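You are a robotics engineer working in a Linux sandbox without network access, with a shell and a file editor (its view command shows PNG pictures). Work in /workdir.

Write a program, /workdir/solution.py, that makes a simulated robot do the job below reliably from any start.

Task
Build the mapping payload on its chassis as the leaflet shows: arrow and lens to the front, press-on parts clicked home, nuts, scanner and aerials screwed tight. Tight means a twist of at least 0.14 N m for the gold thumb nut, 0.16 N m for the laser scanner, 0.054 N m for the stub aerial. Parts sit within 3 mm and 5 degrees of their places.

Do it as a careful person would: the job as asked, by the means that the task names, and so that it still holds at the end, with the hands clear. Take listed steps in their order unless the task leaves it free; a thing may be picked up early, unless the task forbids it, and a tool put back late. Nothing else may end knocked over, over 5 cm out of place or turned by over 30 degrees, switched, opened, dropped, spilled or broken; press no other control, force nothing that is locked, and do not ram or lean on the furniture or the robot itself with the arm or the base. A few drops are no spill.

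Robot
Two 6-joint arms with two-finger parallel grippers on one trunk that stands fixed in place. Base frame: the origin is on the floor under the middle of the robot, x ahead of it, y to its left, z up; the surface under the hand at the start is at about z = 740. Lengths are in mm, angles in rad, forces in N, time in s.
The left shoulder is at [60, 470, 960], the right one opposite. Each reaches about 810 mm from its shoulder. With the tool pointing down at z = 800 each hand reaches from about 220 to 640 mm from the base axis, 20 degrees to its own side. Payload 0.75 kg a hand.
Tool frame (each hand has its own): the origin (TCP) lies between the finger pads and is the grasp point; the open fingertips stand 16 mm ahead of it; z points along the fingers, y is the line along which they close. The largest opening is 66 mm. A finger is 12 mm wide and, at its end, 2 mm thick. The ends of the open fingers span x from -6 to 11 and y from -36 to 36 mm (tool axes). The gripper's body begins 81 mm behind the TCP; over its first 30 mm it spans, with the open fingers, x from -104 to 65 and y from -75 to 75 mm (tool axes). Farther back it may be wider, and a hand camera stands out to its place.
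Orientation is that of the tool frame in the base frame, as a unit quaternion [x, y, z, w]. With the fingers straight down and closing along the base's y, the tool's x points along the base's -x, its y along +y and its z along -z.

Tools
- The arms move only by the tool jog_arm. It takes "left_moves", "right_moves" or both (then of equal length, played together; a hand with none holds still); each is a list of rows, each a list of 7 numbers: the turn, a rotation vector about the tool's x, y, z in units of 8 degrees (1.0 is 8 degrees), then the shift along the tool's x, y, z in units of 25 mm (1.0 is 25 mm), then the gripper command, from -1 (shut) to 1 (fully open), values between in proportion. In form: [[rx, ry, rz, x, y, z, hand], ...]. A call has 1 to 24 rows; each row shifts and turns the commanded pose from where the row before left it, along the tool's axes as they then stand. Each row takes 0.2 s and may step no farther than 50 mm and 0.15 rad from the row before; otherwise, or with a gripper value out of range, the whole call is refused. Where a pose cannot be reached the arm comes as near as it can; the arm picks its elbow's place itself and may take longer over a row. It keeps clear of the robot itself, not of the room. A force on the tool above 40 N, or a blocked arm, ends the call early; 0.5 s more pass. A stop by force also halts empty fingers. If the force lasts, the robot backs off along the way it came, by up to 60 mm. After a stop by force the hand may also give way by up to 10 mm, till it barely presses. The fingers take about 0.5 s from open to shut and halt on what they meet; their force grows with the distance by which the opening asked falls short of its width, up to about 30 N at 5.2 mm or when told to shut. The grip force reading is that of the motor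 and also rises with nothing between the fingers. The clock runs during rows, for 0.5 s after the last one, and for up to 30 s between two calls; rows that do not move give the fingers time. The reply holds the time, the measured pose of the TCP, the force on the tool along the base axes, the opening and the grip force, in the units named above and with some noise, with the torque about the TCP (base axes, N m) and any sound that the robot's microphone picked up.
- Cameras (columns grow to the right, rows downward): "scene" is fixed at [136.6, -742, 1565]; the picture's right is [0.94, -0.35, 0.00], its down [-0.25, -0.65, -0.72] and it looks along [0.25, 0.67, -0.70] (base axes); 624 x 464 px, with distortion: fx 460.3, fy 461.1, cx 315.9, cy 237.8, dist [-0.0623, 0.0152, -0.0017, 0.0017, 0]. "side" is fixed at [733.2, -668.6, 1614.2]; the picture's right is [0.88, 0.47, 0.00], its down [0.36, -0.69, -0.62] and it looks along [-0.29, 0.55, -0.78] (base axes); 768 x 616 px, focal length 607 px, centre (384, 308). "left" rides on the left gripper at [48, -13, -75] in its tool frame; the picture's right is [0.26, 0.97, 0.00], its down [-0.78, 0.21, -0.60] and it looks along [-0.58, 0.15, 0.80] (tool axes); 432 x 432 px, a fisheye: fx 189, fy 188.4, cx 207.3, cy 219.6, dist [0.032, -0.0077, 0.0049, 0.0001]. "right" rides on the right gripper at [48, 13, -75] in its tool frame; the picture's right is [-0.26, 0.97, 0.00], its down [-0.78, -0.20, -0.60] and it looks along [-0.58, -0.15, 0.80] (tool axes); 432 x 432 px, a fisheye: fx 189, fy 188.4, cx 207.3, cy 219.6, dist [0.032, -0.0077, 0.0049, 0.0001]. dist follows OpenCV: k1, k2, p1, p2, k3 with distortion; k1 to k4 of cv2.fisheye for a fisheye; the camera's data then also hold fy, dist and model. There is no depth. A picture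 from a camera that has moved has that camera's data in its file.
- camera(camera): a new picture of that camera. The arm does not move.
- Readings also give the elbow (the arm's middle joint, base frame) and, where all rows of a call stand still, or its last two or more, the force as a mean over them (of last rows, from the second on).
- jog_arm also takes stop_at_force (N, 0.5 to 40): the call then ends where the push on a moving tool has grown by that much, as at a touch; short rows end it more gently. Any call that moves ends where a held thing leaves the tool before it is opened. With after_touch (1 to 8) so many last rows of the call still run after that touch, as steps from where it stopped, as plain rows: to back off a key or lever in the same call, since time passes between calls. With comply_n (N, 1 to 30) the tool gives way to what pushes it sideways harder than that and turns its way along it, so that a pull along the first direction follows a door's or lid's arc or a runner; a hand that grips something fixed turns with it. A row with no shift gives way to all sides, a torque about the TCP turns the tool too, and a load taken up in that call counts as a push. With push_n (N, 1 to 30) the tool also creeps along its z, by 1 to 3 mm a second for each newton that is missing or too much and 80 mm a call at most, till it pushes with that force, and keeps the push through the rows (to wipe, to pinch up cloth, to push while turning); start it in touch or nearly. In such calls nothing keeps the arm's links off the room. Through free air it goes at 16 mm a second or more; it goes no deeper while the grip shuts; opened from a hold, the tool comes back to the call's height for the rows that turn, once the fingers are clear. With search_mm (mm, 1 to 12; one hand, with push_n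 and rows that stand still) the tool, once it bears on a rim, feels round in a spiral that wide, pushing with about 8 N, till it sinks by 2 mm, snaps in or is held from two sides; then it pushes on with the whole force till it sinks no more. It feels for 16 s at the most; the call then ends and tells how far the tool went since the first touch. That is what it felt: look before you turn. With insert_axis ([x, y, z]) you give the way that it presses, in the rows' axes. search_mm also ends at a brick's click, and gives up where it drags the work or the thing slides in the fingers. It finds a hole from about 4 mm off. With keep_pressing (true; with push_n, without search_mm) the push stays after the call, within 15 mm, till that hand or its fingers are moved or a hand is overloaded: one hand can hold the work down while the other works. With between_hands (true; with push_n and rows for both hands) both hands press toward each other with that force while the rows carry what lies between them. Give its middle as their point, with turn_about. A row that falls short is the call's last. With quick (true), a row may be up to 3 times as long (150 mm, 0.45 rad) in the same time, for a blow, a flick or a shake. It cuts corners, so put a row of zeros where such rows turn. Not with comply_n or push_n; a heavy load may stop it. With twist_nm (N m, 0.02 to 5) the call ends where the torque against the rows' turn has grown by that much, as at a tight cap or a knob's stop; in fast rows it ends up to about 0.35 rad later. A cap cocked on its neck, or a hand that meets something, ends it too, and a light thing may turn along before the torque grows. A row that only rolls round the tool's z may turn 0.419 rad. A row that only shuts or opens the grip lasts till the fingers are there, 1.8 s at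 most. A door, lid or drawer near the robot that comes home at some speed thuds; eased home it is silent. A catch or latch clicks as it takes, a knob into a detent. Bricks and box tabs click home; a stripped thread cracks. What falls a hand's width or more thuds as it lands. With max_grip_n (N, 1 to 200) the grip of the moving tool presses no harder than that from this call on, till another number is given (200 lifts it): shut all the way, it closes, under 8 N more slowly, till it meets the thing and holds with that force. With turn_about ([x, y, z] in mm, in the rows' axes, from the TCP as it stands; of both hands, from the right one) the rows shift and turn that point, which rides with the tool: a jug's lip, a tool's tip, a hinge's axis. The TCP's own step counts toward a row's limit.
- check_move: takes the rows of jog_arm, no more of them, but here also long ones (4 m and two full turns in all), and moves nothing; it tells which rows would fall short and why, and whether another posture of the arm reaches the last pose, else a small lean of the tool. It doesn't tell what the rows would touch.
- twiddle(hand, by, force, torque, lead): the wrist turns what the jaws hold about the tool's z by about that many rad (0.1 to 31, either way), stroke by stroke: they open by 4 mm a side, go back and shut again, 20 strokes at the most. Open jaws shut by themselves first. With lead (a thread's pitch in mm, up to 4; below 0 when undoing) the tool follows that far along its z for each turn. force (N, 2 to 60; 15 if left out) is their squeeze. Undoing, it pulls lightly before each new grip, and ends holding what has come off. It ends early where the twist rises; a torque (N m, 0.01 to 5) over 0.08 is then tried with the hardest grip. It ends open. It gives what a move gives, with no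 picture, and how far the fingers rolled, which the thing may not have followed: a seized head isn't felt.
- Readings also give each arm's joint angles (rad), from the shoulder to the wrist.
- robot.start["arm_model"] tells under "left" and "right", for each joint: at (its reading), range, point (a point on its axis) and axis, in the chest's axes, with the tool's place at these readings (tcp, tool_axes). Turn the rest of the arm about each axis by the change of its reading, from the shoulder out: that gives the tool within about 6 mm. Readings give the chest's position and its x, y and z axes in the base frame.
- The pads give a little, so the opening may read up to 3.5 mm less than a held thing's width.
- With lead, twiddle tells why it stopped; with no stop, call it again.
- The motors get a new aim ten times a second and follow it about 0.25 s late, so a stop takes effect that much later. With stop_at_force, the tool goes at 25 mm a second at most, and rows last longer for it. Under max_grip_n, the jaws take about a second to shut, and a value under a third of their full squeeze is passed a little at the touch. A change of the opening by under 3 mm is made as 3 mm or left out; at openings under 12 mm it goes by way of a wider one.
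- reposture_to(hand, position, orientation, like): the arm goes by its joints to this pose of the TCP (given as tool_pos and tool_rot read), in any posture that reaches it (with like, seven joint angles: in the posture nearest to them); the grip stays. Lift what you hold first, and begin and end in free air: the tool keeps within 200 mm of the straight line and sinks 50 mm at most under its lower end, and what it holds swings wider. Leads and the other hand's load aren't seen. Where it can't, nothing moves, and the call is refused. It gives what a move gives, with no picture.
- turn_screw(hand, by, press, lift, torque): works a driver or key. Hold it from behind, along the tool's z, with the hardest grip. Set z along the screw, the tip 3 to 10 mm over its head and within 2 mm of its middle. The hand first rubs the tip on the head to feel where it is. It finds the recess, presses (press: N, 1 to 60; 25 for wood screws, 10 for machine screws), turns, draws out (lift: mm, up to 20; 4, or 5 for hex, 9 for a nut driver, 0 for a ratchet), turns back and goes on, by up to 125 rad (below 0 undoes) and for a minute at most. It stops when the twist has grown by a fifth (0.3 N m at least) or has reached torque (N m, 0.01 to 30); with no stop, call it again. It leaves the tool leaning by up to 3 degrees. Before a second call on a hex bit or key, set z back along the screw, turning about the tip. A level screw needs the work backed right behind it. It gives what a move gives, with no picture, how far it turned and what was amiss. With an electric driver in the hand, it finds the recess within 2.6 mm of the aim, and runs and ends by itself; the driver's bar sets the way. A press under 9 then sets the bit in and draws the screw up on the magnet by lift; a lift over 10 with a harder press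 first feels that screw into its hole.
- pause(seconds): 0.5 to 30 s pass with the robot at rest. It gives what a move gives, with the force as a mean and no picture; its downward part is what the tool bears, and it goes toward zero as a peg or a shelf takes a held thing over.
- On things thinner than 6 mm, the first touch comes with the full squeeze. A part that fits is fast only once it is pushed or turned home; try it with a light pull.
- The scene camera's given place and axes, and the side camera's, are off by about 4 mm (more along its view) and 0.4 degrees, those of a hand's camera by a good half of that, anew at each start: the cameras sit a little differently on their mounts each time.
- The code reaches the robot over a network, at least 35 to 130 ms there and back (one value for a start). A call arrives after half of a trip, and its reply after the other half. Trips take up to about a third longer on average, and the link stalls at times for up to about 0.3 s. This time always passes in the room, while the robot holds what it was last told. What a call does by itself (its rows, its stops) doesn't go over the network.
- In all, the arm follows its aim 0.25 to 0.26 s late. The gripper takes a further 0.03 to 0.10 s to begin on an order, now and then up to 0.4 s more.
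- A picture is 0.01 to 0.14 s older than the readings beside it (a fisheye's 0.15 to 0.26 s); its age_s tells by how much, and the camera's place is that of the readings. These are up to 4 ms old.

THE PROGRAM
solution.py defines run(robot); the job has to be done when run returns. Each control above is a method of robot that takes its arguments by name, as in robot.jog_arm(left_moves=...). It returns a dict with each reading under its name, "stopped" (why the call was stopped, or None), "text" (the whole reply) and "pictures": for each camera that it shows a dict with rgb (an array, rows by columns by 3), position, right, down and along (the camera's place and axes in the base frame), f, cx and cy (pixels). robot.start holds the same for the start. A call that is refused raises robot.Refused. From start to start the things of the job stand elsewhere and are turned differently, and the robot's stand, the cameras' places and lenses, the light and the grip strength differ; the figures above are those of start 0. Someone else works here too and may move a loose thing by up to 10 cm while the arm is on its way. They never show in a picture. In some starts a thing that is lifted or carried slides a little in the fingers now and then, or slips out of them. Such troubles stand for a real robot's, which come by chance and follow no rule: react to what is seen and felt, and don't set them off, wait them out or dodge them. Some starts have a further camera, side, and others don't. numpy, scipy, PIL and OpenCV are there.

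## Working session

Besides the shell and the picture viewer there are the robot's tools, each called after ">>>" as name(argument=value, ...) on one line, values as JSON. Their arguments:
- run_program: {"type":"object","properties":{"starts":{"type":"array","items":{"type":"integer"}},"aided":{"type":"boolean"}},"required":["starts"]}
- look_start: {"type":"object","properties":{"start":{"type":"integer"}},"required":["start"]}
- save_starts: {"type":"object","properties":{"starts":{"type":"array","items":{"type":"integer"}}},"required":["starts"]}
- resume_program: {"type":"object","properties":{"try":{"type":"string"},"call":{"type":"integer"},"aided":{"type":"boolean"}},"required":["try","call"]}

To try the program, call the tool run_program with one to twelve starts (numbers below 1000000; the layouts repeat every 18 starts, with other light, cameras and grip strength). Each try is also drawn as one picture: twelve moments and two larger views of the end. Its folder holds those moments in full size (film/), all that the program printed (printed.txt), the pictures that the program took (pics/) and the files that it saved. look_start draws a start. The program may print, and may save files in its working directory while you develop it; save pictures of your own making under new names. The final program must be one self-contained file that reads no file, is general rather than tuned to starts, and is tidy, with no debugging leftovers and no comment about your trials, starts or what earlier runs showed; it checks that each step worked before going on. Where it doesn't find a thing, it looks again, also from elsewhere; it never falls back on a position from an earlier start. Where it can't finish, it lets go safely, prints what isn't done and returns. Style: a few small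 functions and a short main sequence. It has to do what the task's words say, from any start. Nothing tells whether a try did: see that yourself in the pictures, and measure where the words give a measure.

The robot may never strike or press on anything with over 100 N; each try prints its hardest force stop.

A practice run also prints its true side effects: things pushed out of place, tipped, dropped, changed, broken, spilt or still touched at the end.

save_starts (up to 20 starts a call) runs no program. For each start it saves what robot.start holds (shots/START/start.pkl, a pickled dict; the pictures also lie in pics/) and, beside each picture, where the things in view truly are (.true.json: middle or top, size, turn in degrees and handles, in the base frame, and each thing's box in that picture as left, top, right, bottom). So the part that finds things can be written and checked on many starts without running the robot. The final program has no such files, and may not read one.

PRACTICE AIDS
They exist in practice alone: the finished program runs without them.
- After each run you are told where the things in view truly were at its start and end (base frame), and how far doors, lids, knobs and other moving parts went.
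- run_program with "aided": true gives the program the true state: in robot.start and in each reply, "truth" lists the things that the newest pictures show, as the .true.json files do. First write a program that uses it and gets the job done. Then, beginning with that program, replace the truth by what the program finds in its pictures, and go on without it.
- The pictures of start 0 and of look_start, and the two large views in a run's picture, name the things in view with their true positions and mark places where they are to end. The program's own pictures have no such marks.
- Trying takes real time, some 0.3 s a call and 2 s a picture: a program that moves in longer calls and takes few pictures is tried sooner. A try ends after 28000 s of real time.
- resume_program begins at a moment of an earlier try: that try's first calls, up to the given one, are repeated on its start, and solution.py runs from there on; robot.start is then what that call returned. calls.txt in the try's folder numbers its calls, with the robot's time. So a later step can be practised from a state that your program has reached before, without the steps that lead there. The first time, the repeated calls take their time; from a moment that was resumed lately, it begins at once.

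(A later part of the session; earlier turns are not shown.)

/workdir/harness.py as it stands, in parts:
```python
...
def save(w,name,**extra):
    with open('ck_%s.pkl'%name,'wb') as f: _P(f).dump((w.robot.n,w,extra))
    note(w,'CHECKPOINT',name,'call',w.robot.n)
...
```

>>> run_program(starts=[400,401,402,403,404,405,406,407,408,409,410,411], aided=false)

```text
start 400: the program ran to its end; ended at 2668 s after 1764 calls; force stops 0; side effects: none; picture: runs/051_start400/film.png
truly, at the start (base frame, mm): sensor deck middle [601.0, 413.0, 780.0], turned 104.0 degrees; red heat sink middle [299.0, 46.0, 749.0], turned -67.0 degrees; orange motion sensor middle [433.0, 177.0, 750.0], turned 42.0 degrees; blue bridge middle [605.0, -198.0, 767.0], turned 15.0 degrees; blue damper middle [248.0, 115.0, 748.0], turned 93.0 degrees; blue damper middle [383.0, 193.0, 748.0], turned -128.0 degrees; blue damper middle [474.0, 162.0, 748.0], turned -79.0 degrees; blue damper middle [353.0, -23.0, 748.0], turned 70.0 degrees; computer board middle [421.0, 278.0, 748.0], turned 91.0 degrees; small fan middle [433.0, 360.0, 746.0], turned 145.0 degrees; white camera middle [292.0, -371.0, 751.0], turned 159.0 degrees; gold thumb nut middle [573.0, -291.0, 746.0], turned -115.0 degrees; gold thumb nut middle [437.0, -343.0, 746.0], turned -127.0 degrees; laser scanner middle [556.0, -424.0, 766.0], turned -93.0 degrees; red data drive middle [474.0, -166.0, 746.0], turned 43.0 degrees; stub aerial middle [522.0, -301.0, 787.0], turned -90.0 degrees
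truly, at the end (base frame, mm): sensor deck middle [505.0, 0.0, 814.0], turned -90.0 degrees; red heat sink middle [505.0, 0.0, 805.0], turned -90.0 degrees; orange motion sensor middle [505.0, 79.0, 796.0], turned -90.0 degrees; blue bridge middle [505.0, 0.0, 813.0], turned 90.0 degrees; blue damper middle [524.0, -96.0, 777.0], turned -120.0 degrees; blue damper middle [524.0, 96.0, 777.0], turned 100.0 degrees; blue damper middle [486.0, -96.0, 777.0], turned -147.0 degrees; blue damper middle [486.0, 96.0, 777.0], turned 60.0 degrees; computer board middle [505.0, 0.0, 795.0], turned 90.0 degrees; small fan middle [505.0, 0.0, 816.0], turned 0.0 degrees; white camera middle [497.0, -79.0, 801.0], turned -89.0 degrees; gold thumb nut middle [505.0, -56.0, 839.0], turned -158.0 degrees; gold thumb nut middle [505.0, 56.0, 839.0], turned -138.0 degrees; laser scanner middle [505.0, 0.0, 858.0], turned -63.0 degrees; red data drive middle [451.0, 0.0, 788.0], turned 91.0 degrees; stub aerial middle [563.0, 62.0, 810.0], turned -48.0 degrees
Setback: the damper lies askew in the fingers.
The payload is built.

start 401: the program ran to its end; ended at 2385 s after 1527 calls; force stops 0; side effects: none; picture: runs/051_start401/film.png
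truly, at the start (base frame, mm): sensor deck middle [631.0, 209.0, 774.0], turned -177.0 degrees; red heat sink middle [307.0, 165.0, 749.0], turned -165.0 degrees; orange motion sensor middle [383.0, 324.0, 750.0], turned -22.0 degrees; blue bridge middle [580.0, -388.0, 767.0], turned 177.0 degrees; blue damper middle [563.0, 376.0, 748.0], turned -157.0 degrees; blue damper middle [479.0, 286.0, 748.0], turned 4.0 degrees; blue damper middle [353.0, 283.0, 748.0], turned 11.0 degrees; blue damper middle [286.0, -111.0, 748.0], turned -52.0 degrees; computer board middle [304.0, 4.0, 748.0], turned -106.0 degrees; small fan middle [591.0, 463.0, 746.0], turned 144.0 degrees; white camera middle [547.0, -208.0, 751.0], turned 30.0 degrees; gold thumb nut middle [431.0, -270.0, 746.0], turned -97.0 degrees; gold thumb nut middle [337.0, -372.0, 746.0], turned -96.0 degrees; laser scanner middle [496.0, -502.0, 766.0], turned -126.0 degrees; red data drive middle [373.0, -248.0, 746.0], turned 0.0 degrees; stub aerial middle [472.0, -351.0, 787.0], turned -90.0 degrees
truly, at the end (base frame, mm): sensor deck middle [455.0, -50.0, 814.0], turned -90.0 degrees; red heat sink middle [455.0, -51.0, 805.0], turned -90.0 degrees; orange motion sensor middle [455.0, 28.0, 796.0], turned -90.0 degrees; blue bridge middle [455.0, -51.0, 813.0], turned -90.0 degrees; blue damper middle [436.0, -146.0, 777.0], turned 144.0 degrees; blue damper middle [474.0, 46.0, 777.0], turned 99.0 degrees; blue damper middle [474.0, -146.0, 777.0], turned -126.0 degrees; blue damper middle [436.0, 46.0, 777.0], turned 147.0 degrees; computer board middle [455.0, -50.0, 795.0], turned -90.0 degrees; small fan middle [455.0, -51.0, 816.0], turned 0.0 degrees; white camera middle [447.0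, -128.0, 801.0], turned -90.0 degrees; gold thumb nut middle [455.0, 6.0, 839.0], turned 172.0 degrees; gold thumb nut middle [455.0, -106.0, 839.0], turned -4.0 degrees; laser scanner middle [455.0, -51.0, 858.0], turned 52.0 degrees; red data drive middle [401.0, -50.0, 788.0], turned 90.0 degrees; stub aerial middle [513.0, 12.0, 810.0], turned -134.0 degrees
The payload is built.

start 402: the program ran to its end; ended at 2419 s after 1602 calls; force stops 0; side effects: none; picture: runs/051_start402/film.png
truly, at the start (base frame, mm): sensor deck middle [616.0, 322.0, 771.0], turned 89.0 degrees; red heat sink middle [342.0, 262.0, 749.0], turned 42.0 degrees; orange motion sensor middle [434.0, 271.0, 750.0], turned 25.0 degrees; blue bridge middle [615.0, -339.0, 767.0], turned 81.0 degrees; blue damper middle [307.0, 113.0, 748.0], turned 92.0 degrees; blue damper middle [428.0, 405.0, 748.0], turned 98.0 degrees; blue damper middle [565.0, 83.0, 748.0], turned 10.0 degrees; blue damper middle [609.0, 41.0, 748.0], turned -172.0 degrees; computer board middle [308.0, -38.0, 748.0], turned 18.0 degrees; small fan middle [228.0, 120.0, 746.0], turned -96.0 degrees; white camera middle [513.0, -322.0, 751.0], turned -97.0 degrees; gold thumb nut middle [421.0, -224.0, 746.0], turned 168.0 degrees; gold thumb nut middle [324.0, -261.0, 746.0], turned -121.0 degrees; laser scanner middle [317.0, -329.0, 766.0], turned -58.0 degrees; red data drive middle [238.0, -431.0, 746.0], turned -52.0 degrees; stub aerial middle [472.0, -301.0, 787.0], turned -90.0 degrees
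truly, at the end (base frame, mm): sensor deck middle [455.0, 0.0, 814.0], turned -90.0 degrees; red heat sink middle [456.0, -1.0, 805.0], turned 90.0 degrees; orange motion sensor middle [455.0, 79.0, 796.0], turned -90.0 degrees; blue bridge middle [455.0, 0.0, 813.0], turned 90.0 degrees; blue damper middle [436.0, 96.0, 777.0], turned 110.0 degrees; blue damper middle [436.0, -96.0, 777.0], turned 131.0 degrees; blue damper middle [474.0, 96.0, 777.0], turned 72.0 degrees; blue damper middle [474.0, -96.0, 777.0], turned -90.0 degrees; computer board middle [456.0, -1.0, 795.0], turned -90.0 degrees; small fan middle [456.0, -1.0, 816.0], turned 0.0 degrees; white camera middle [447.0, -78.0, 801.0], turned -90.0 degrees; gold thumb nut middle [455.0, 56.0, 839.0], turned -5.0 degrees; gold thumb nut middle [455.0, -56.0, 839.0], turned 49.0 degrees; laser scanner middle [455.0, 0.0, 858.0], turned -104.0 degrees; red data drive middle [401.0, 0.0, 788.0], turned 90.0 degrees; stub aerial middle [513.0, 62.0, 810.0], turned -121.0 degrees
The payload is built.

start 403: the program ran to its end; ended at 2777 s after 1812 calls; force stops 10, the hardest at 49 N; side effects: none; picture: runs/051_start403/film.png
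truly, at the start (base frame, mm): sensor deck middle [599.0, 397.0, 779.0], turned 92.0 degrees; red heat sink middle [595.0, 152.0, 749.0], turned 77.0 degrees; orange motion sensor middle [415.0, 222.0, 750.0], turned -8.0 degrees; blue bridge middle [583.0, -105.0, 767.0], turned -150.0 degrees; blue damper middle [305.0, 509.0, 748.0], turned -104.0 degrees; blue damper middle [397.0, 507.0, 748.0], turned -32.0 degrees; blue damper middle [511.0, 536.0, 748.0], turned -68.0 degrees; blue damper middle [574.0, 222.0, 748.0], turned -179.0 degrees; computer board middle [334.0, 294.0, 748.0], turned -140.0 degrees; small fan middle [472.0, 262.0, 746.0], turned -124.0 degrees; white camera middle [685.0, -231.0, 751.0], turned -100.0 degrees; gold thumb nut middle [443.0, -147.0, 746.0], turned -96.0 degrees; gold thumb nut middle [353.0, -289.0, 746.0], turned -122.0 degrees; laser scanner middle [445.0, -405.0, 766.0], turned -61.0 degrees; red data drive middle [315.0, -18.0, 746.0], turned 169.0 degrees; stub aerial middle [472.0, -251.0, 787.0], turned -90.0 degrees
truly, at the end (base frame, mm): sensor deck middle [455.0, 50.0, 814.0], turned -90.0 degrees; red heat sink middle [455.0, 51.0, 805.0], turned 90.0 degrees; orange motion sensor middle [455.0, 130.0, 796.0], turned -90.0 degrees; blue bridge middle [455.0, 51.0, 813.0], turned -90.0 degrees; blue damper middle [474.0, -46.0, 777.0], turned -60.0 degrees; blue damper middle [436.0, 146.0, 777.0], turned 63.0 degrees; blue damper middle [436.0, -46.0, 777.0], turned 131.0 degrees; blue damper middle [474.0, 146.0, 777.0], turned 104.0 degrees; computer board middle [455.0, 50.0, 795.0], turned -90.0 degrees; small fan middle [455.0, 51.0, 816.0], turned 90.0 degrees; white camera middle [447.0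, -28.0, 801.0], turned -90.0 degrees; gold thumb nut middle [455.0, -6.0, 839.0], turned 126.0 degrees; gold thumb nut middle [455.0, 106.0, 839.0], turned 33.0 degrees; laser scanner middle [455.0, 51.0, 858.0], turned 28.0 degrees; red data drive middle [401.0, 50.0, 788.0], turned 90.0 degrees; stub aerial middle [513.0, 112.0, 810.0], turned 91.0 degrees
Setback: the damper is not yet home.
Setback: the left arm was held up.
The payload is built.

start 404: the program ran to its end; ended at 2450 s after 1611 calls; force stops 0; side effects: none; picture: runs/051_start404/film.png
truly, at the start (base frame, mm): sensor deck middle [528.0, 402.0, 783.0], turned 92.0 degrees; red heat sink middle [424.0, 345.0, 749.0], turned 40.0 degrees; orange motion sensor middle [342.0, 450.0, 750.0], turned -161.0 degrees; blue bridge middle [714.0, -199.0, 767.0], turned 96.0 degrees; blue damper middle [421.0, 257.0, 748.0], turned -148.0 degrees; blue damper middle [316.0, 79.0, 748.0], turned 31.0 degrees; blue damper middle [345.0, -62.0, 748.0], turned 153.0 degrees; blue damper middle [337.0, 28.0, 748.0], turned -119.0 degrees; computer board middle [573.0, 122.0, 748.0], turned -62.0 degrees; small fan middle [629.0, 325.0, 746.0], turned 52.0 degrees; white camera middle [585.0, -204.0, 751.0], turned -148.0 degrees; gold thumb nut middle [437.0, -113.0, 746.0], turned -77.0 degrees; gold thumb nut middle [534.0, -326.0, 746.0], turned 24.0 degrees; laser scanner middle [330.0, -317.0, 766.0], turned -115.0 degrees; red data drive middle [411.0, -196.0, 746.0], turned -174.0 degrees; stub aerial middle [472.0, -251.0, 787.0], turned -90.0 degrees
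truly, at the end (base frame, mm): sensor deck middle [455.0, 50.0, 814.0], turned -90.0 degrees; red heat sink middle [455.0, 51.0, 805.0], turned 90.0 degrees; orange motion sensor middle [455.0, 130.0, 796.0], turned -90.0 degrees; blue bridge middle [455.0, 51.0, 813.0], turned -90.0 degrees; blue damper middle [474.0, 146.0, 777.0], turned 74.0 degrees; blue damper middle [436.0, 146.0, 777.0], turned 72.0 degrees; blue damper middle [474.0, -46.0, 777.0], turned -135.0 degrees; blue damper middle [436.0, -46.0, 777.0], turned -180.0 degrees; computer board middle [455.0, 50.0, 795.0], turned -90.0 degrees; small fan middle [455.0, 51.0, 816.0], turned 0.0 degrees; white camera middle [447.0, -28.0, 801.0], turned -90.0 degrees; gold thumb nut middle [455.0, -6.0, 839.0], turned -119.0 degrees; gold thumb nut middle [455.0, 106.0, 839.0], turned 29.0 degrees; laser scanner middle [455.0, 51.0, 858.0], turned 79.0 degrees; red data drive middle [401.0, 50.0, 788.0], turned 91.0 degrees; stub aerial middle [513.0, 112.0, 810.0], turned 86.0 degrees
The payload is built.

start 405: the program ran to its end; ended at 3322 s after 2220 calls; force stops 6, the hardest at 42 N; side effects: none; picture: runs/051_start405/film.png
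truly, at the start (base frame, mm): sensor deck middle [600.0, 335.0, 783.0], turned -90.0 degrees; red heat sink middle [429.0, 576.0, 749.0], turned -131.0 degrees; orange motion sensor middle [301.0, 84.0, 750.0], turned -80.0 degrees; blue bridge middle [319.0, -365.0, 767.0], turned 96.0 degrees; blue damper middle [720.0, 309.0, 748.0], turned 157.0 degrees; blue damper middle [688.0, 249.0, 748.0], turned -25.0 degrees; blue damper middle [364.0, 393.0, 748.0], turned 21.0 degrees; blue damper middle [646.0, 136.0, 748.0], turned -92.0 degrees; computer board middle [497.0, 260.0, 748.0], turned 143.0 degrees; small fan middle [450.0, 342.0, 746.0], turned -70.0 degrees; white camera middle [386.0, -58.0, 751.0], turned 80.0 degrees; gold thumb nut middle [497.0, -176.0, 746.0], turned -72.0 degrees; gold thumb nut middle [358.0, -157.0, 746.0], turned 63.0 degrees; laser scanner middle [457.0, -357.0, 766.0], turned -62.0 degrees; red data drive middle [687.0, -179.0, 746.0], turned -94.0 degrees; stub aerial middle [522.0, -251.0, 787.0], turned -90.0 degrees
truly, at the end (base frame, mm): sensor deck middle [505.0, 50.0, 814.0], turned -90.0 degrees; red heat sink middle [505.0, 50.0, 805.0], turned -90.0 degrees; orange motion sensor middle [505.0, 129.0, 796.0], turned -90.0 degrees; blue bridge middle [505.0, 50.0, 813.0], turned -90.0 degrees; blue damper middle [524.0, -46.0, 777.0], turned -123.0 degrees; blue damper middle [524.0, 146.0, 777.0], turned 122.0 degrees; blue damper middle [486.0, -46.0, 777.0], turned -85.0 degrees; blue damper middle [486.0, 146.0, 777.0], turned 71.0 degrees; computer board middle [505.0, 50.0, 795.0], turned 90.0 degrees; small fan middle [505.0, 50.0, 816.0], turned 90.0 degrees; white camera middle [497.0, -28.0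, 801.0], turned -89.0 degrees; gold thumb nut middle [505.0, -6.0, 839.0], turned -25.0 degrees; gold thumb nut middle [505.0, 106.0, 839.0], turned 151.0 degrees; laser scanner middle [505.0, 50.0, 858.0], turned -121.0 degrees; red data drive middle [451.0, 50.0, 788.0], turned 91.0 degrees; stub aerial middle [563.0, 112.0, 810.0], turned 13.0 degrees
Setback: the damper is not on its seat.
Setback: the left arm was held up.
Setback: the camera lies askew in the fingers.
Setback: the bridge slipped out of the fingers.
Setback: the bridge slipped out of the fingers.
Setback: the bridge lies askew in the fingers.
Setback: the marker does not click.
The payload is built.

start 406: the program ran to its end; ended at 3758 s after 2523 calls; force stops 0; side effects: none; picture: runs/051_start406/film.png
truly, at the start (base frame, mm): sensor deck middle [645.0, 381.0, 782.0], turned 93.0 degrees; red heat sink middle [344.0, 228.0, 749.0], turned 108.0 degrees; orange motion sensor middle [491.0, 402.0, 750.0], turned -146.0 degrees; blue bridge middle [683.0, -156.0, 767.0], turned -59.0 degrees; blue damper middle [551.0, 333.0, 748.0], turned 153.0 degrees; blue damper middle [551.0, 471.0, 748.0], turned 80.0 degrees; blue damper middle [333.0, 453.0, 748.0], turned 86.0 degrees; blue damper middle [470.0, 172.0, 748.0], turned 168.0 degrees; computer board middle [407.0, -51.0, 748.0], turned 79.0 degrees; small fan middle [666.0, 98.0, 746.0], turned 88.0 degrees; white camera middle [431.0, -265.0, 751.0], turned -32.0 degrees; gold thumb nut middle [507.0, -311.0, 746.0], turned -62.0 degrees; gold thumb nut middle [399.0, -316.0, 746.0], turned -65.0 degrees; laser scanner middle [387.0, -442.0, 766.0], turned -121.0 degrees; red data drive middle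 [456.0, -197.0, 746.0], turned 62.0 degrees; stub aerial middle [572.0, -301.0, 787.0], turned -90.0 degrees
truly, at the end (base frame, mm): sensor deck middle [555.0, 0.0, 814.0], turned -90.0 degrees; red heat sink middle [555.0, -1.0, 805.0], turned -90.0 degrees; orange motion sensor middle [555.0, 79.0, 796.0], turned -90.0 degrees; blue bridge middle [555.0, 0.0, 813.0], turned -90.0 degrees; blue damper middle [536.0, 96.0, 777.0], turned -162.0 degrees; blue damper middle [574.0, -96.0, 777.0], turned -69.0 degrees; blue damper middle [536.0, -96.0, 777.0], turned -40.0 degrees; blue damper middle [574.0, 96.0, 777.0], turned 135.0 degrees; computer board middle [555.0, 0.0, 795.0], turned 90.0 degrees; small fan middle [555.0, -1.0, 816.0], turned 90.0 degrees; white camera middle [547.0, -78.0, 801.0], turned -90.0 degrees; gold thumb nut middle [555.0, -56.0, 839.0], turned 17.0 degrees; gold thumb nut middle [555.0, 56.0, 839.0], turned 178.0 degrees; laser scanner middle [555.0, 0.0, 858.0], turned -124.0 degrees; red data drive middle [501.0, 0.0, 788.0], turned 89.0 degrees; stub aerial middle [613.0, 62.0, 810.0], turned 153.0 degrees
Setback: the heat sink does not go in.
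Setback: the heat sink does not go in.
Setback: the marker does not click.
The payload is built.

start 407: the program ran to its end; ended at 2580 s after 1631 calls; force stops 0; side effects: none; picture: runs/051_start407/film.png
truly, at the start (base frame, mm): sensor deck middle [619.0, 170.0, 780.0], turned -42.0 degrees; red heat sink middle [431.0, 30.0, 749.0], turned 9.0 degrees; orange motion sensor middle [290.0, 63.0, 750.0], turned -26.0 degrees; blue bridge middle [604.0, -391.0, 767.0], turned -54.0 degrees; blue damper middle [293.0, 105.0, 748.0], turned 20.0 degrees; blue damper middle [523.0, -2.0, 748.0], turned -64.0 degrees; blue damper middle [410.0, 141.0, 748.0], turned 70.0 degrees; blue damper middle [288.0, -199.0, 748.0], turned 160.0 degrees; computer board middle [357.0, 254.0, 748.0], turned 120.0 degrees; small fan middle [580.0, -31.0, 746.0], turned -50.0 degrees; white camera middle [510.0, -599.0, 751.0], turned 90.0 degrees; gold thumb nut middle [302.0, -407.0, 746.0], turned -58.0 degrees; gold thumb nut middle [438.0, -390.0, 746.0], turned -84.0 degrees; laser scanner middle [333.0, -478.0, 766.0], turned -96.0 degrees; red data drive middle [389.0, -356.0, 746.0], turned 6.0 degrees; stub aerial middle [472.0, -451.0, 787.0], turned -90.0 degrees
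truly, at the end (base frame, mm): sensor deck middle [455.0, -150.0, 814.0], turned -90.0 degrees; red heat sink middle [455.0, -150.0, 805.0], turned -90.0 degrees; orange motion sensor middle [455.0, -72.0, 796.0], turned -90.0 degrees; blue bridge middle [455.0, -151.0, 813.0], turned -90.0 degrees; blue damper middle [436.0, -246.0, 777.0], turned -74.0 degrees; blue damper middle [474.0, -54.0, 777.0], turned 130.0 degrees; blue damper middle [436.0, -54.0, 777.0], turned 135.0 degrees; blue damper middle [474.0, -246.0, 777.0], turned -108.0 degrees; computer board middle [455.0, -150.0, 795.0], turned -90.0 degrees; small fan middle [455.0, -150.0, 816.0], turned 0.0 degrees; white camera middle [447.0, -228.0, 801.0], turned -90.0 degrees; gold thumb nut middle [455.0, -206.0, 839.0], turned 21.0 degrees; gold thumb nut middle [455.0, -94.0, 839.0], turned 26.0 degrees; laser scanner middle [455.0, -151.0, 858.0], turned 54.0 degrees; red data drive middle [401.0, -150.0, 788.0], turned 90.0 degrees; stub aerial middle [513.0, -88.0, 810.0], turned -29.0 degrees
Setback: the damper lies askew in the fingers.
Setback: the heat sink slipped out of the fingers.
Setback: the heat sink did not stay as it was put.
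Setback: the bridge slipped out of the fingers.
Setback: the bridge is not where it was.
Setback: the bridge lies askew in the fingers.
Setback: the bridge is not where it was.
The payload is built.

start 408: the program ran to its end; ended at 2819 s after 1877 calls; force stops 0; side effects: none; picture: runs/051_start408/film.png
truly, at the start (base frame, mm): sensor deck middle [626.0, 202.0, 783.0], turned 64.0 degrees; red heat sink middle [279.0, 225.0, 749.0], turned 36.0 degrees; orange motion sensor middle [485.0, 280.0, 750.0], turned 94.0 degrees; blue bridge middle [624.0, -293.0, 767.0], turned 17.0 degrees; blue damper middle [377.0, 120.0, 748.0], turned 7.0 degrees; blue damper middle [396.0, 29.0, 748.0], turned 29.0 degrees; blue damper middle [445.0, 424.0, 748.0], turned -117.0 degrees; blue damper middle [422.0, 207.0, 748.0], turned -93.0 degrees; computer board middle [385.0, -100.0, 748.0], turned 3.0 degrees; small fan middle [318.0, 452.0, 746.0], turned -38.0 degrees; white camera middle [620.0, -20.0, 751.0], turned -116.0 degrees; gold thumb nut middle [429.0, -223.0, 746.0], turned -94.0 degrees; gold thumb nut middle [398.0, -362.0, 746.0], turned -122.0 degrees; laser scanner middle [502.0, -434.0, 766.0], turned -72.0 degrees; red data drive middle [293.0, -157.0, 746.0], turned -11.0 degrees; stub aerial middle [522.0, -301.0, 787.0], turned -90.0 degrees
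truly, at the end (base frame, mm): sensor deck middle [505.0, 0.0, 814.0], turned -90.0 degrees; red heat sink middle [505.0, 0.0, 805.0], turned 91.0 degrees; orange motion sensor middle [505.0, 78.0, 796.0], turned -90.0 degrees; blue bridge middle [505.0, 0.0, 813.0], turned 90.0 degrees; blue damper middle [486.0, 96.0, 777.0], turned 94.0 degrees; blue damper middle [524.0, 96.0, 777.0], turned 121.0 degrees; blue damper middle [486.0, -96.0, 777.0], turned -27.0 degrees; blue damper middle [524.0, -96.0, 777.0], turned 145.0 degrees; computer board middle [505.0, 0.0, 795.0], turned 90.0 degrees; small fan middle [505.0, 0.0, 816.0], turned 1.0 degrees; white camera middle [497.0, -79.0, 801.0], turned -89.0 degrees; gold thumb nut middle [505.0, -56.0, 839.0], turned 16.0 degrees; gold thumb nut middle [505.0, 56.0, 839.0], turned 127.0 degrees; laser scanner middle [505.0, 0.0, 858.0], turned -59.0 degrees; red data drive middle [451.0, 0.0, 788.0], turned 90.0 degrees; stub aerial middle [563.0, 62.0, 810.0], turned -163.0 degrees
Setback: the marker does not click.
Setback: the fingers do not get round the aerial.
Setback: the fingers do not get round the aerial.
The payload is built.

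start 409: the program ran to its end; ended at 2269 s after 1481 calls; force stops 0; side effects: none; picture: runs/051_start409/film.png
truly, at the start (base frame, mm): sensor deck middle [550.0, 235.0, 783.0], turned -90.0 degrees; red heat sink middle [338.0, -56.0, 749.0], turned 63.0 degrees; orange motion sensor middle [445.0, 420.0, 750.0], turned -5.0 degrees; blue bridge middle [567.0, -165.0, 767.0], turned -82.0 degrees; blue damper middle [324.0, 86.0, 748.0], turned -132.0 degrees; blue damper middle [366.0, 208.0, 748.0], turned 82.0 degrees; blue damper middle [399.0, 131.0, 748.0], turned -154.0 degrees; blue damper middle [405.0, 242.0, 748.0], turned 54.0 degrees; computer board middle [375.0, 358.0, 748.0], turned 178.0 degrees; small fan middle [268.0, 323.0, 746.0], turned -15.0 degrees; white camera middle [354.0, -249.0, 751.0], turned -6.0 degrees; gold thumb nut middle [445.0, -278.0, 746.0], turned -61.0 degrees; gold thumb nut middle [318.0, -296.0, 746.0], turned -119.0 degrees; laser scanner middle [283.0, -470.0, 766.0], turned 91.0 degrees; red data drive middle [469.0, -587.0, 746.0], turned -63.0 degrees; stub aerial middle [472.0, -351.0, 787.0], turned -90.0 degrees
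truly, at the end (base frame, mm): sensor deck middle [455.0, -50.0, 814.0], turned -90.0 degrees; red heat sink middle [455.0, -51.0, 805.0], turned 90.0 degrees; orange motion sensor middle [455.0, 28.0, 796.0], turned -90.0 degrees; blue bridge middle [455.0, -50.0, 813.0], turned -90.0 degrees; blue damper middle [436.0, 46.0, 777.0], turned 146.0 degrees; blue damper middle [474.0, -146.0, 777.0], turned -53.0 degrees; blue damper middle [474.0, 46.0, 777.0], turned 121.0 degrees; blue damper middle [436.0, -146.0, 777.0], turned 121.0 degrees; computer board middle [455.0, -50.0, 795.0], turned -90.0 degrees; small fan middle [455.0, -51.0, 816.0], turned 90.0 degrees; white camera middle [447.0, -128.0, 801.0], turned -90.0 degrees; gold thumb nut middle [455.0, -106.0, 839.0], turned 68.0 degrees; gold thumb nut middle [455.0, 6.0, 839.0], turned -10.0 degrees; laser scanner middle [455.0, -50.0, 858.0], turned -62.0 degrees; red data drive middle [401.0, -50.0, 788.0], turned 91.0 degrees; stub aerial middle [513.0, 12.0, 810.0], turned -171.0 degrees
The payload is built.

start 410: the program ran to its end; ended at 2823 s after 1843 calls; force stops 0; side effects: none; picture: runs/051_start410/film.png
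truly, at the start (base frame, mm): sensor deck middle [673.0, 316.0, 780.0], turned -32.0 degrees; red heat sink middle [316.0, 362.0, 749.0], turned -98.0 degrees; orange motion sensor middle [526.0, 203.0, 750.0], turned 75.0 degrees; blue bridge middle [623.0, -327.0, 767.0], turned 66.0 degrees; blue damper middle [561.0, 162.0, 748.0], turned -164.0 degrees; blue damper middle [655.0, 94.0, 748.0], turned 123.0 degrees; blue damper middle [509.0, 277.0, 748.0], turned -53.0 degrees; blue damper middle [389.0, 51.0, 748.0], turned 58.0 degrees; computer board middle [312.0, 239.0, 748.0], turned -165.0 degrees; small fan middle [324.0, 54.0, 746.0], turned -18.0 degrees; white camera middle [349.0, -14.0, 751.0], turned -127.0 degrees; gold thumb nut middle [369.0, -181.0, 746.0], turned -78.0 degrees; gold thumb nut middle [464.0, -406.0, 746.0], turned -92.0 degrees; laser scanner middle [396.0, -419.0, 766.0], turned -101.0 degrees; red data drive middle [395.0, -288.0, 746.0], turned 102.0 degrees; stub aerial middle [522.0, -301.0, 787.0], turned -90.0 degrees
truly, at the end (base frame, mm): sensor deck middle [505.0, 0.0, 814.0], turned -90.0 degrees; red heat sink middle [505.0, 0.0, 805.0], turned 90.0 degrees; orange motion sensor middle [505.0, 79.0, 796.0], turned -91.0 degrees; blue bridge middle [505.0, 0.0, 813.0], turned 90.0 degrees; blue damper middle [524.0, 96.0, 777.0], turned 90.0 degrees; blue damper middle [486.0, -96.0, 777.0], turned -14.0 degrees; blue damper middle [524.0, -96.0, 777.0], turned -42.0 degrees; blue damper middle [486.0, 96.0, 777.0], turned 105.0 degrees; computer board middle [505.0, 0.0, 795.0], turned -90.0 degrees; small fan middle [505.0, 0.0, 816.0], turned 0.0 degrees; white camera middle [497.0, -78.0, 801.0],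 turned -90.0 degrees; gold thumb nut middle [505.0, -56.0, 839.0], turned 153.0 degrees; gold thumb nut middle [505.0, 56.0, 839.0], turned -99.0 degrees; laser scanner middle [505.0, 0.0, 858.0], turned -100.0 degrees; red data drive middle [451.0, 0.0, 788.0], turned 90.0 degrees; stub aerial middle [563.0, 62.0, 810.0], turned -44.0 degrees
Setback: the damper lies askew in the fingers.
Setback: the board is not where it was.
Setback: the marker does not click.
The payload is built.

start 411: the program ran to its end; ended at 2413 s after 1606 calls; force stops 0; side effects: none; picture: runs/051_start411/film.png
truly, at the start (base frame, mm): sensor deck middle [602.0, 95.0, 771.0], turned 80.0 degrees; red heat sink middle [570.0, 364.0, 749.0], turned -95.0 degrees; orange motion sensor middle [388.0, 282.0, 750.0], turned 8.0 degrees; blue bridge middle [457.0, -257.0, 767.0], turned -116.0 degrees; blue damper middle [397.0, 199.0, 748.0], turned 132.0 degrees; blue damper middle [327.0, 19.0, 748.0], turned 173.0 degrees; blue damper middle [608.0, 255.0, 748.0], turned 147.0 degrees; blue damper middle [471.0, 404.0, 748.0], turned 108.0 degrees; computer board middle [272.0, 420.0, 748.0], turned 168.0 degrees; small fan middle [216.0, 297.0, 746.0], turned -149.0 degrees; white camera middle [495.0, -467.0, 751.0], turned -89.0 degrees; gold thumb nut middle [273.0, -314.0, 746.0], turned -18.0 degrees; gold thumb nut middle [399.0, -364.0, 746.0], turned -92.0 degrees; laser scanner middle [298.0, -415.0, 766.0], turned -124.0 degrees; red data drive middle [355.0, -246.0, 746.0], turned 56.0 degrees; stub aerial middle [472.0, -351.0, 787.0], turned -90.0 degrees
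truly, at the end (base frame, mm): sensor deck middle [455.0, -50.0, 814.0], turned -90.0 degrees; red heat sink middle [455.0, -51.0, 805.0], turned -90.0 degrees; orange motion sensor middle [455.0, 28.0, 796.0], turned -90.0 degrees; blue bridge middle [455.0, -51.0, 813.0], turned 90.0 degrees; blue damper middle [436.0, 46.0, 777.0], turned 149.0 degrees; blue damper middle [474.0, 46.0, 777.0], turned 91.0 degrees; blue damper middle [474.0, -146.0, 777.0], turned 132.0 degrees; blue damper middle [436.0, -146.0, 777.0], turned 151.0 degrees; computer board middle [455.0, -50.0, 795.0], turned -90.0 degrees; small fan middle [455.0, -51.0, 816.0], turned -90.0 degrees; white camera middle [447.0, -128.0, 801.0], turned -89.0 degrees; gold thumb nut middle [455.0, 6.0, 839.0], turned -124.0 degrees; gold thumb nut middle [455.0, -106.0, 839.0], turned 22.0 degrees; laser scanner middle [455.0, -51.0, 858.0], turned 42.0 degrees; red data drive middle [401.0, -50.0, 788.0], turned 91.0 degrees; stub aerial middle [513.0, 12.0, 810.0], turned -178.0 degrees
The payload is built.
```

```bash
cd /workdir && cat ends.py && python3 ends.py 051 && ls runs/051_start400 runs/051_start400/film | head -40 && python3 -c "
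from PIL import Image; print(Image.open('v/ends.png').size)"
```

```text
"""python3 ends.py 044 [a b]: tiles the end view (film) and the program's last hand pictures of each try"""
import glob,sys,os,numpy as np
from PIL import Image,ImageDraw
runs=sorted(glob.glob('/workdir/runs/%s_*'%sys.argv[1]),key=lambda s:int(s.split('start')[-1].split('_')[0]))
if len(sys.argv)>2: runs=runs[int(sys.argv[2]):int(sys.argv[3])]
W=330; out=Image.new('RGB',(W*6,W*((len(runs)+2)//3)))
for i,r in enumerate(runs):
    f=np.array(Image.open(r+'/film.png').convert('RGB')).astype(int)[600:,:640]
    ys,xs=np.nonzero((f[...,0]>220)&(f[...,1]<60)&(f[...,2]>220))
    if not len(xs): xs,ys=np.array([370]),np.array([190]); print('no marks',r)
    cx,cy=(np.percentile(xs,2)+np.percentile(xs,98))/2,(np.percentile(ys,2)+np.percentile(ys,98))/2
    last=Image.open(sorted(glob.glob(r+'/film/*'))[-1]).convert('RGB'); h=66
    a=last.crop((int(cx-h),int(cy-h),int(cx+h),int(cy+h))).resize((W,W),Image.LANCZOS)
    ps=sorted([p for p in glob.glob(r+'/pics/*.png') if 'left' in p or 'right' in p],key=lambda s:int(os.path.basename(s).split('_')[0]))
    b=Image.open(ps[-1]).convert('RGB').resize((W,W),Image.LANCZOS)
    ImageDraw.Draw(a).text((4,4),os.path.basename(r),fill='yellow')
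    out.paste(a,(i%3*2*W,i//3*W)); out.paste(b,((i%3*2+1)*W,i//3*W))
out.save('/workdir/v/ends.png')
runs/051_start400:
calls.txt
film
film.png
pics
printed.txt
solution.py

runs/051_start400/film:
00_0s.png
01_47s.png
02_131s.png
03_247s.png
04_381s.png
05_591s.png
06_906s.png
07_1120s.png
08_1380s.png
09_1703s.png
10_2322s.png
11_2668s.png
(1980, 1320)
```

View /workdir/v/ends.png

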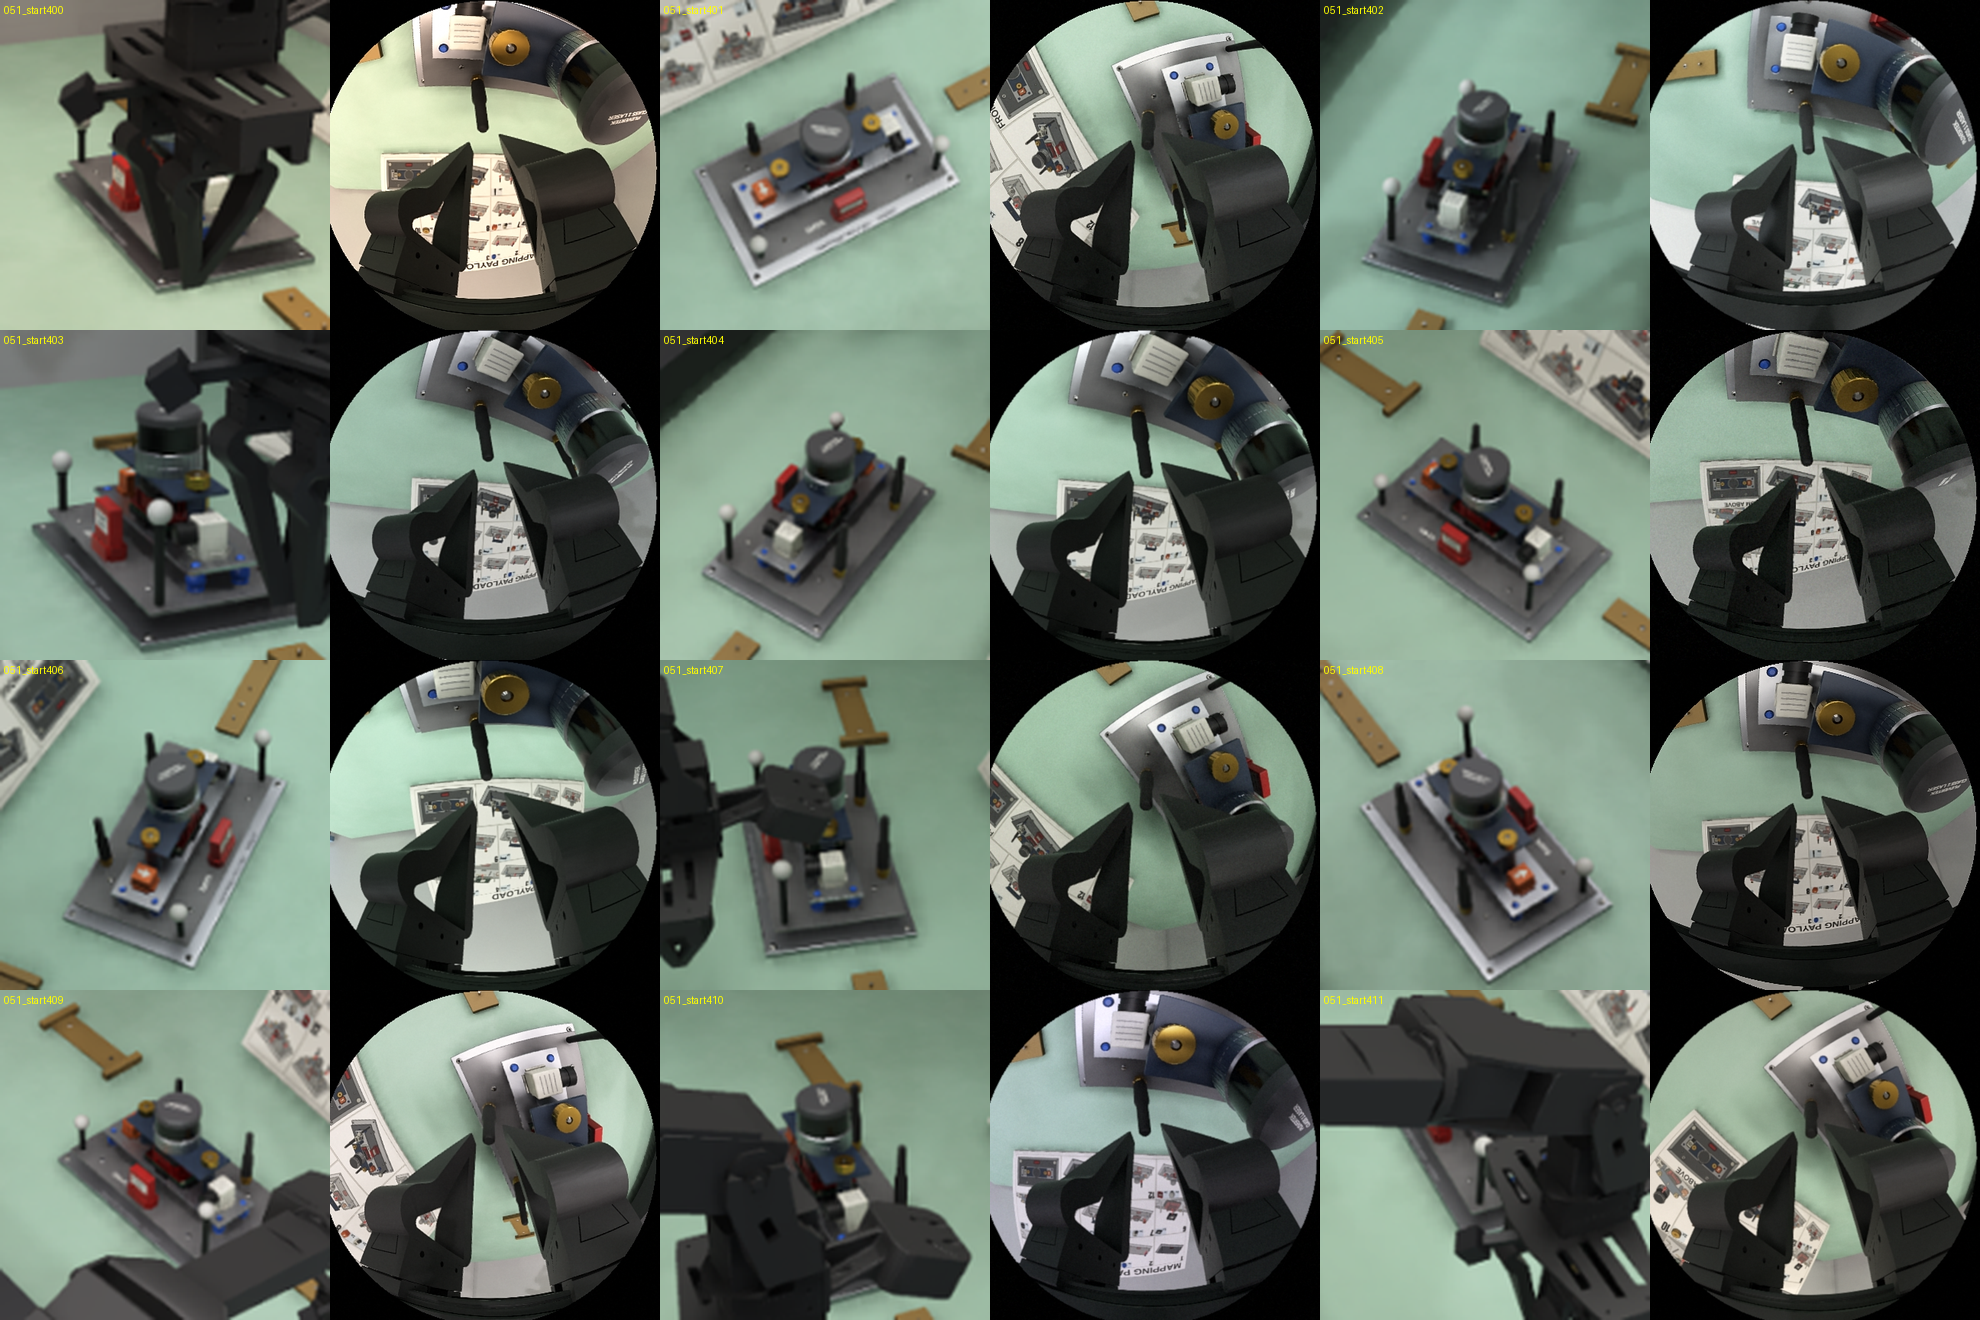

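```bash
cd /workdir && python3 - <<'E'
from PIL import Image
ims=[Image.open(f'runs/051_start{s}/film.png').convert('RGB') for s in (400,403,410,411)]
print(ims[0].size)
w,h=ims[0].size
out=Image.new('RGB',(w,(h-600)*4))
for i,im in enumerate(ims): out.paste(im.crop((0,600,w,h)),(0,i*(h-600)))
out.save('v/e4.png'); print(out.size)
E
```

```text
(1280, 1000)
(1280, 1600)
```

View /workdir/v/e4.png

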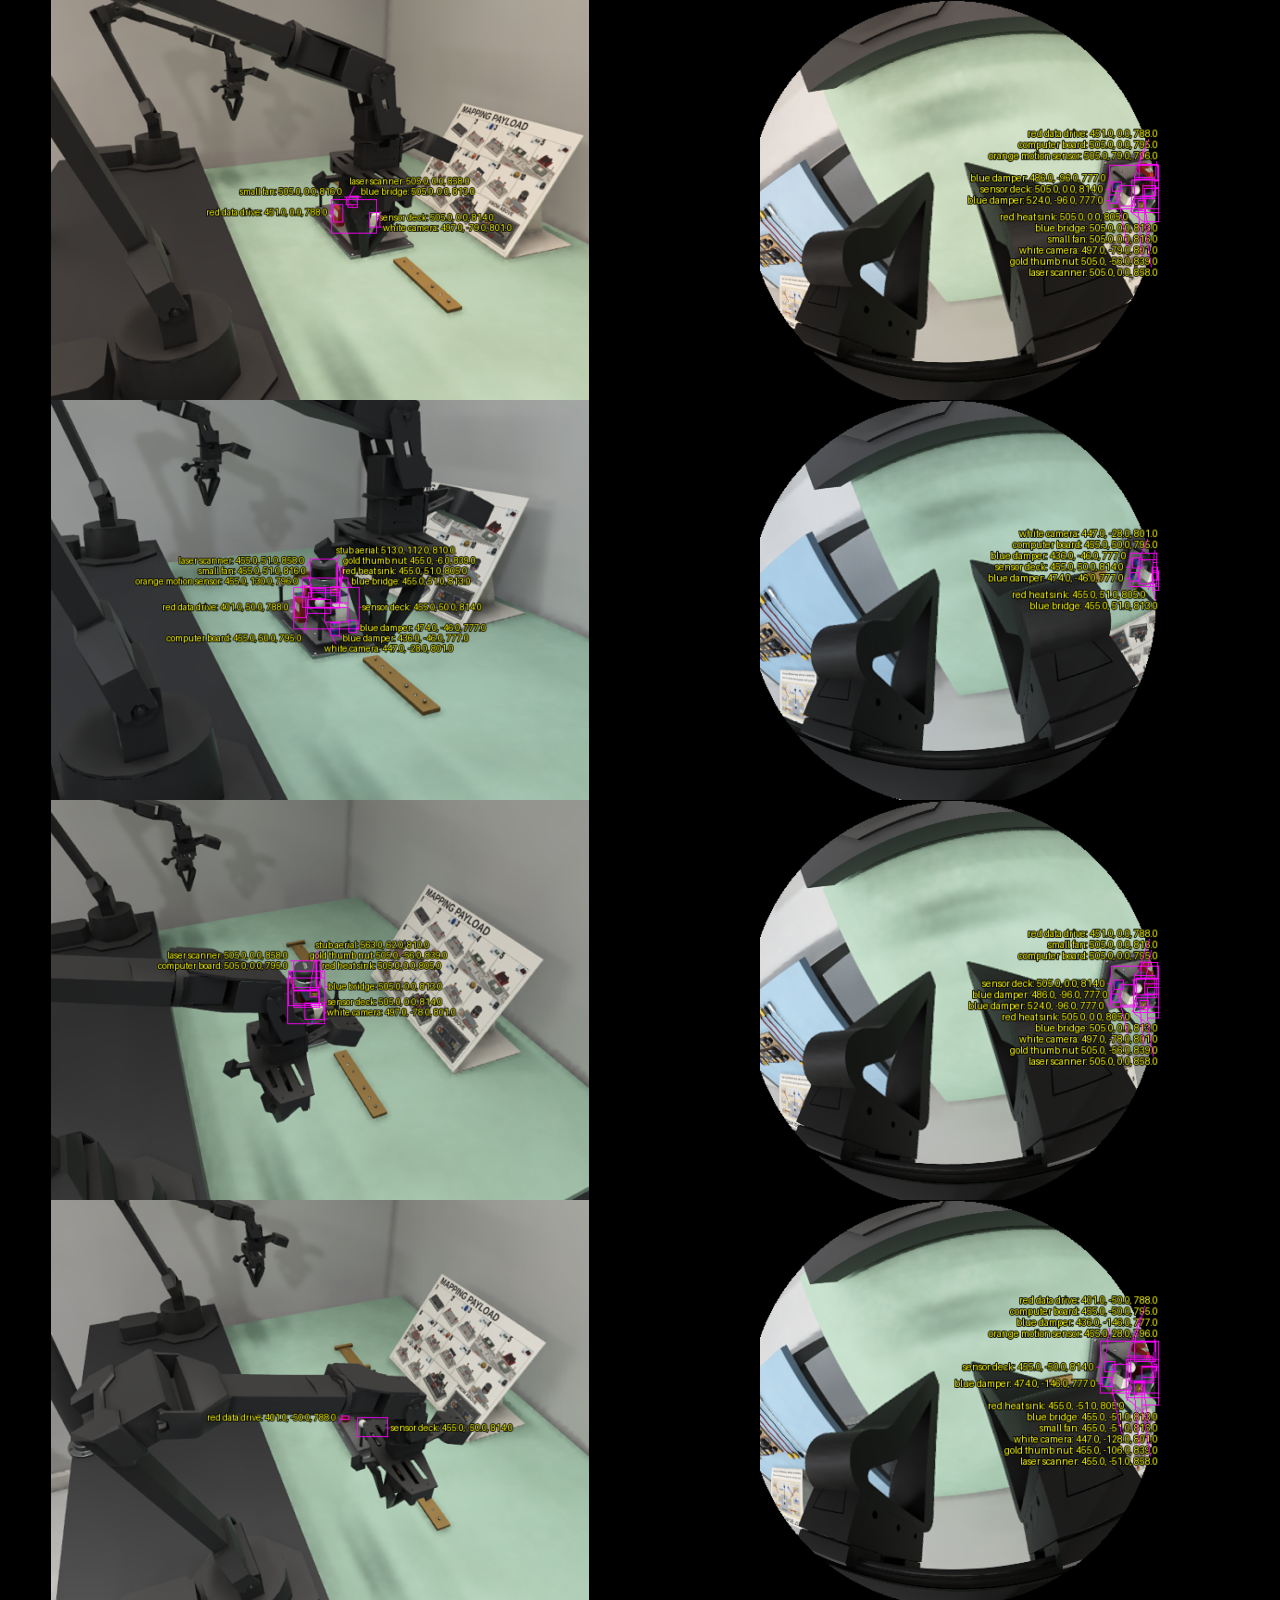

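```bash
cd /workdir && python3 - <<'E'
import glob,os
from PIL import Image,ImageDraw
W=330
rows=(400,402,410,411)
out=Image.new('RGB',(W*6,W*len(rows)))
for r,s in enumerate(rows):
    ps=sorted([p for p in glob.glob(f'runs/051_start{s}/pics/*.png') if 'left' in p or 'right' in p],key=lambda p:int(os.path.basename(p).split('_')[0]))
    print(s,len(ps),ps[-1])
    for c,k in enumerate((-24,-20,-16,-12,-8,-4)):
        im=Image.open(ps[k]).convert('RGB').resize((W,W),Image.LANCZOS)
        ImageDraw.Draw(im).text((4,4),f'{s} '+os.path.basename(ps[k]),fill='yellow')
        out.paste(im,(c*W,r*W))
out.save('v/e5.png')
E
tail -5 runs/051_start403/calls.txt | cut -c1-200; grep -n -i "stop" runs/051_start403/calls.txt | cut -c1-200 | head -20; grep -c -i "thud" runs/051_start*/calls.txt
```

```text
400 337 runs/051_start400/pics/1832_right.png
402 315 runs/051_start402/pics/1667_right.png
410 361 runs/051_start410/pics/1913_right.png
411 318 runs/051_start411/pics/1672_right.png
1808 2766.7 s camera
1809 2769.2 s jog_arm
1810 2770.0 s reposture_to
1811 2775.5 s jog_arm
1812 2776.7 s jog_arm
runs/051_start400/calls.txt:0
runs/051_start401/calls.txt:0
runs/051_start402/calls.txt:0
runs/051_start403/calls.txt:0
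runs/051_start404/calls.txt:0
runs/051_start405/calls.txt:0
runs/051_start406/calls.txt:0
runs/051_start407/calls.txt:0
runs/051_start408/calls.txt:0
runs/051_start409/calls.txt:0
runs/051_start410/calls.txt:0
runs/051_start411/calls.txt:0
```

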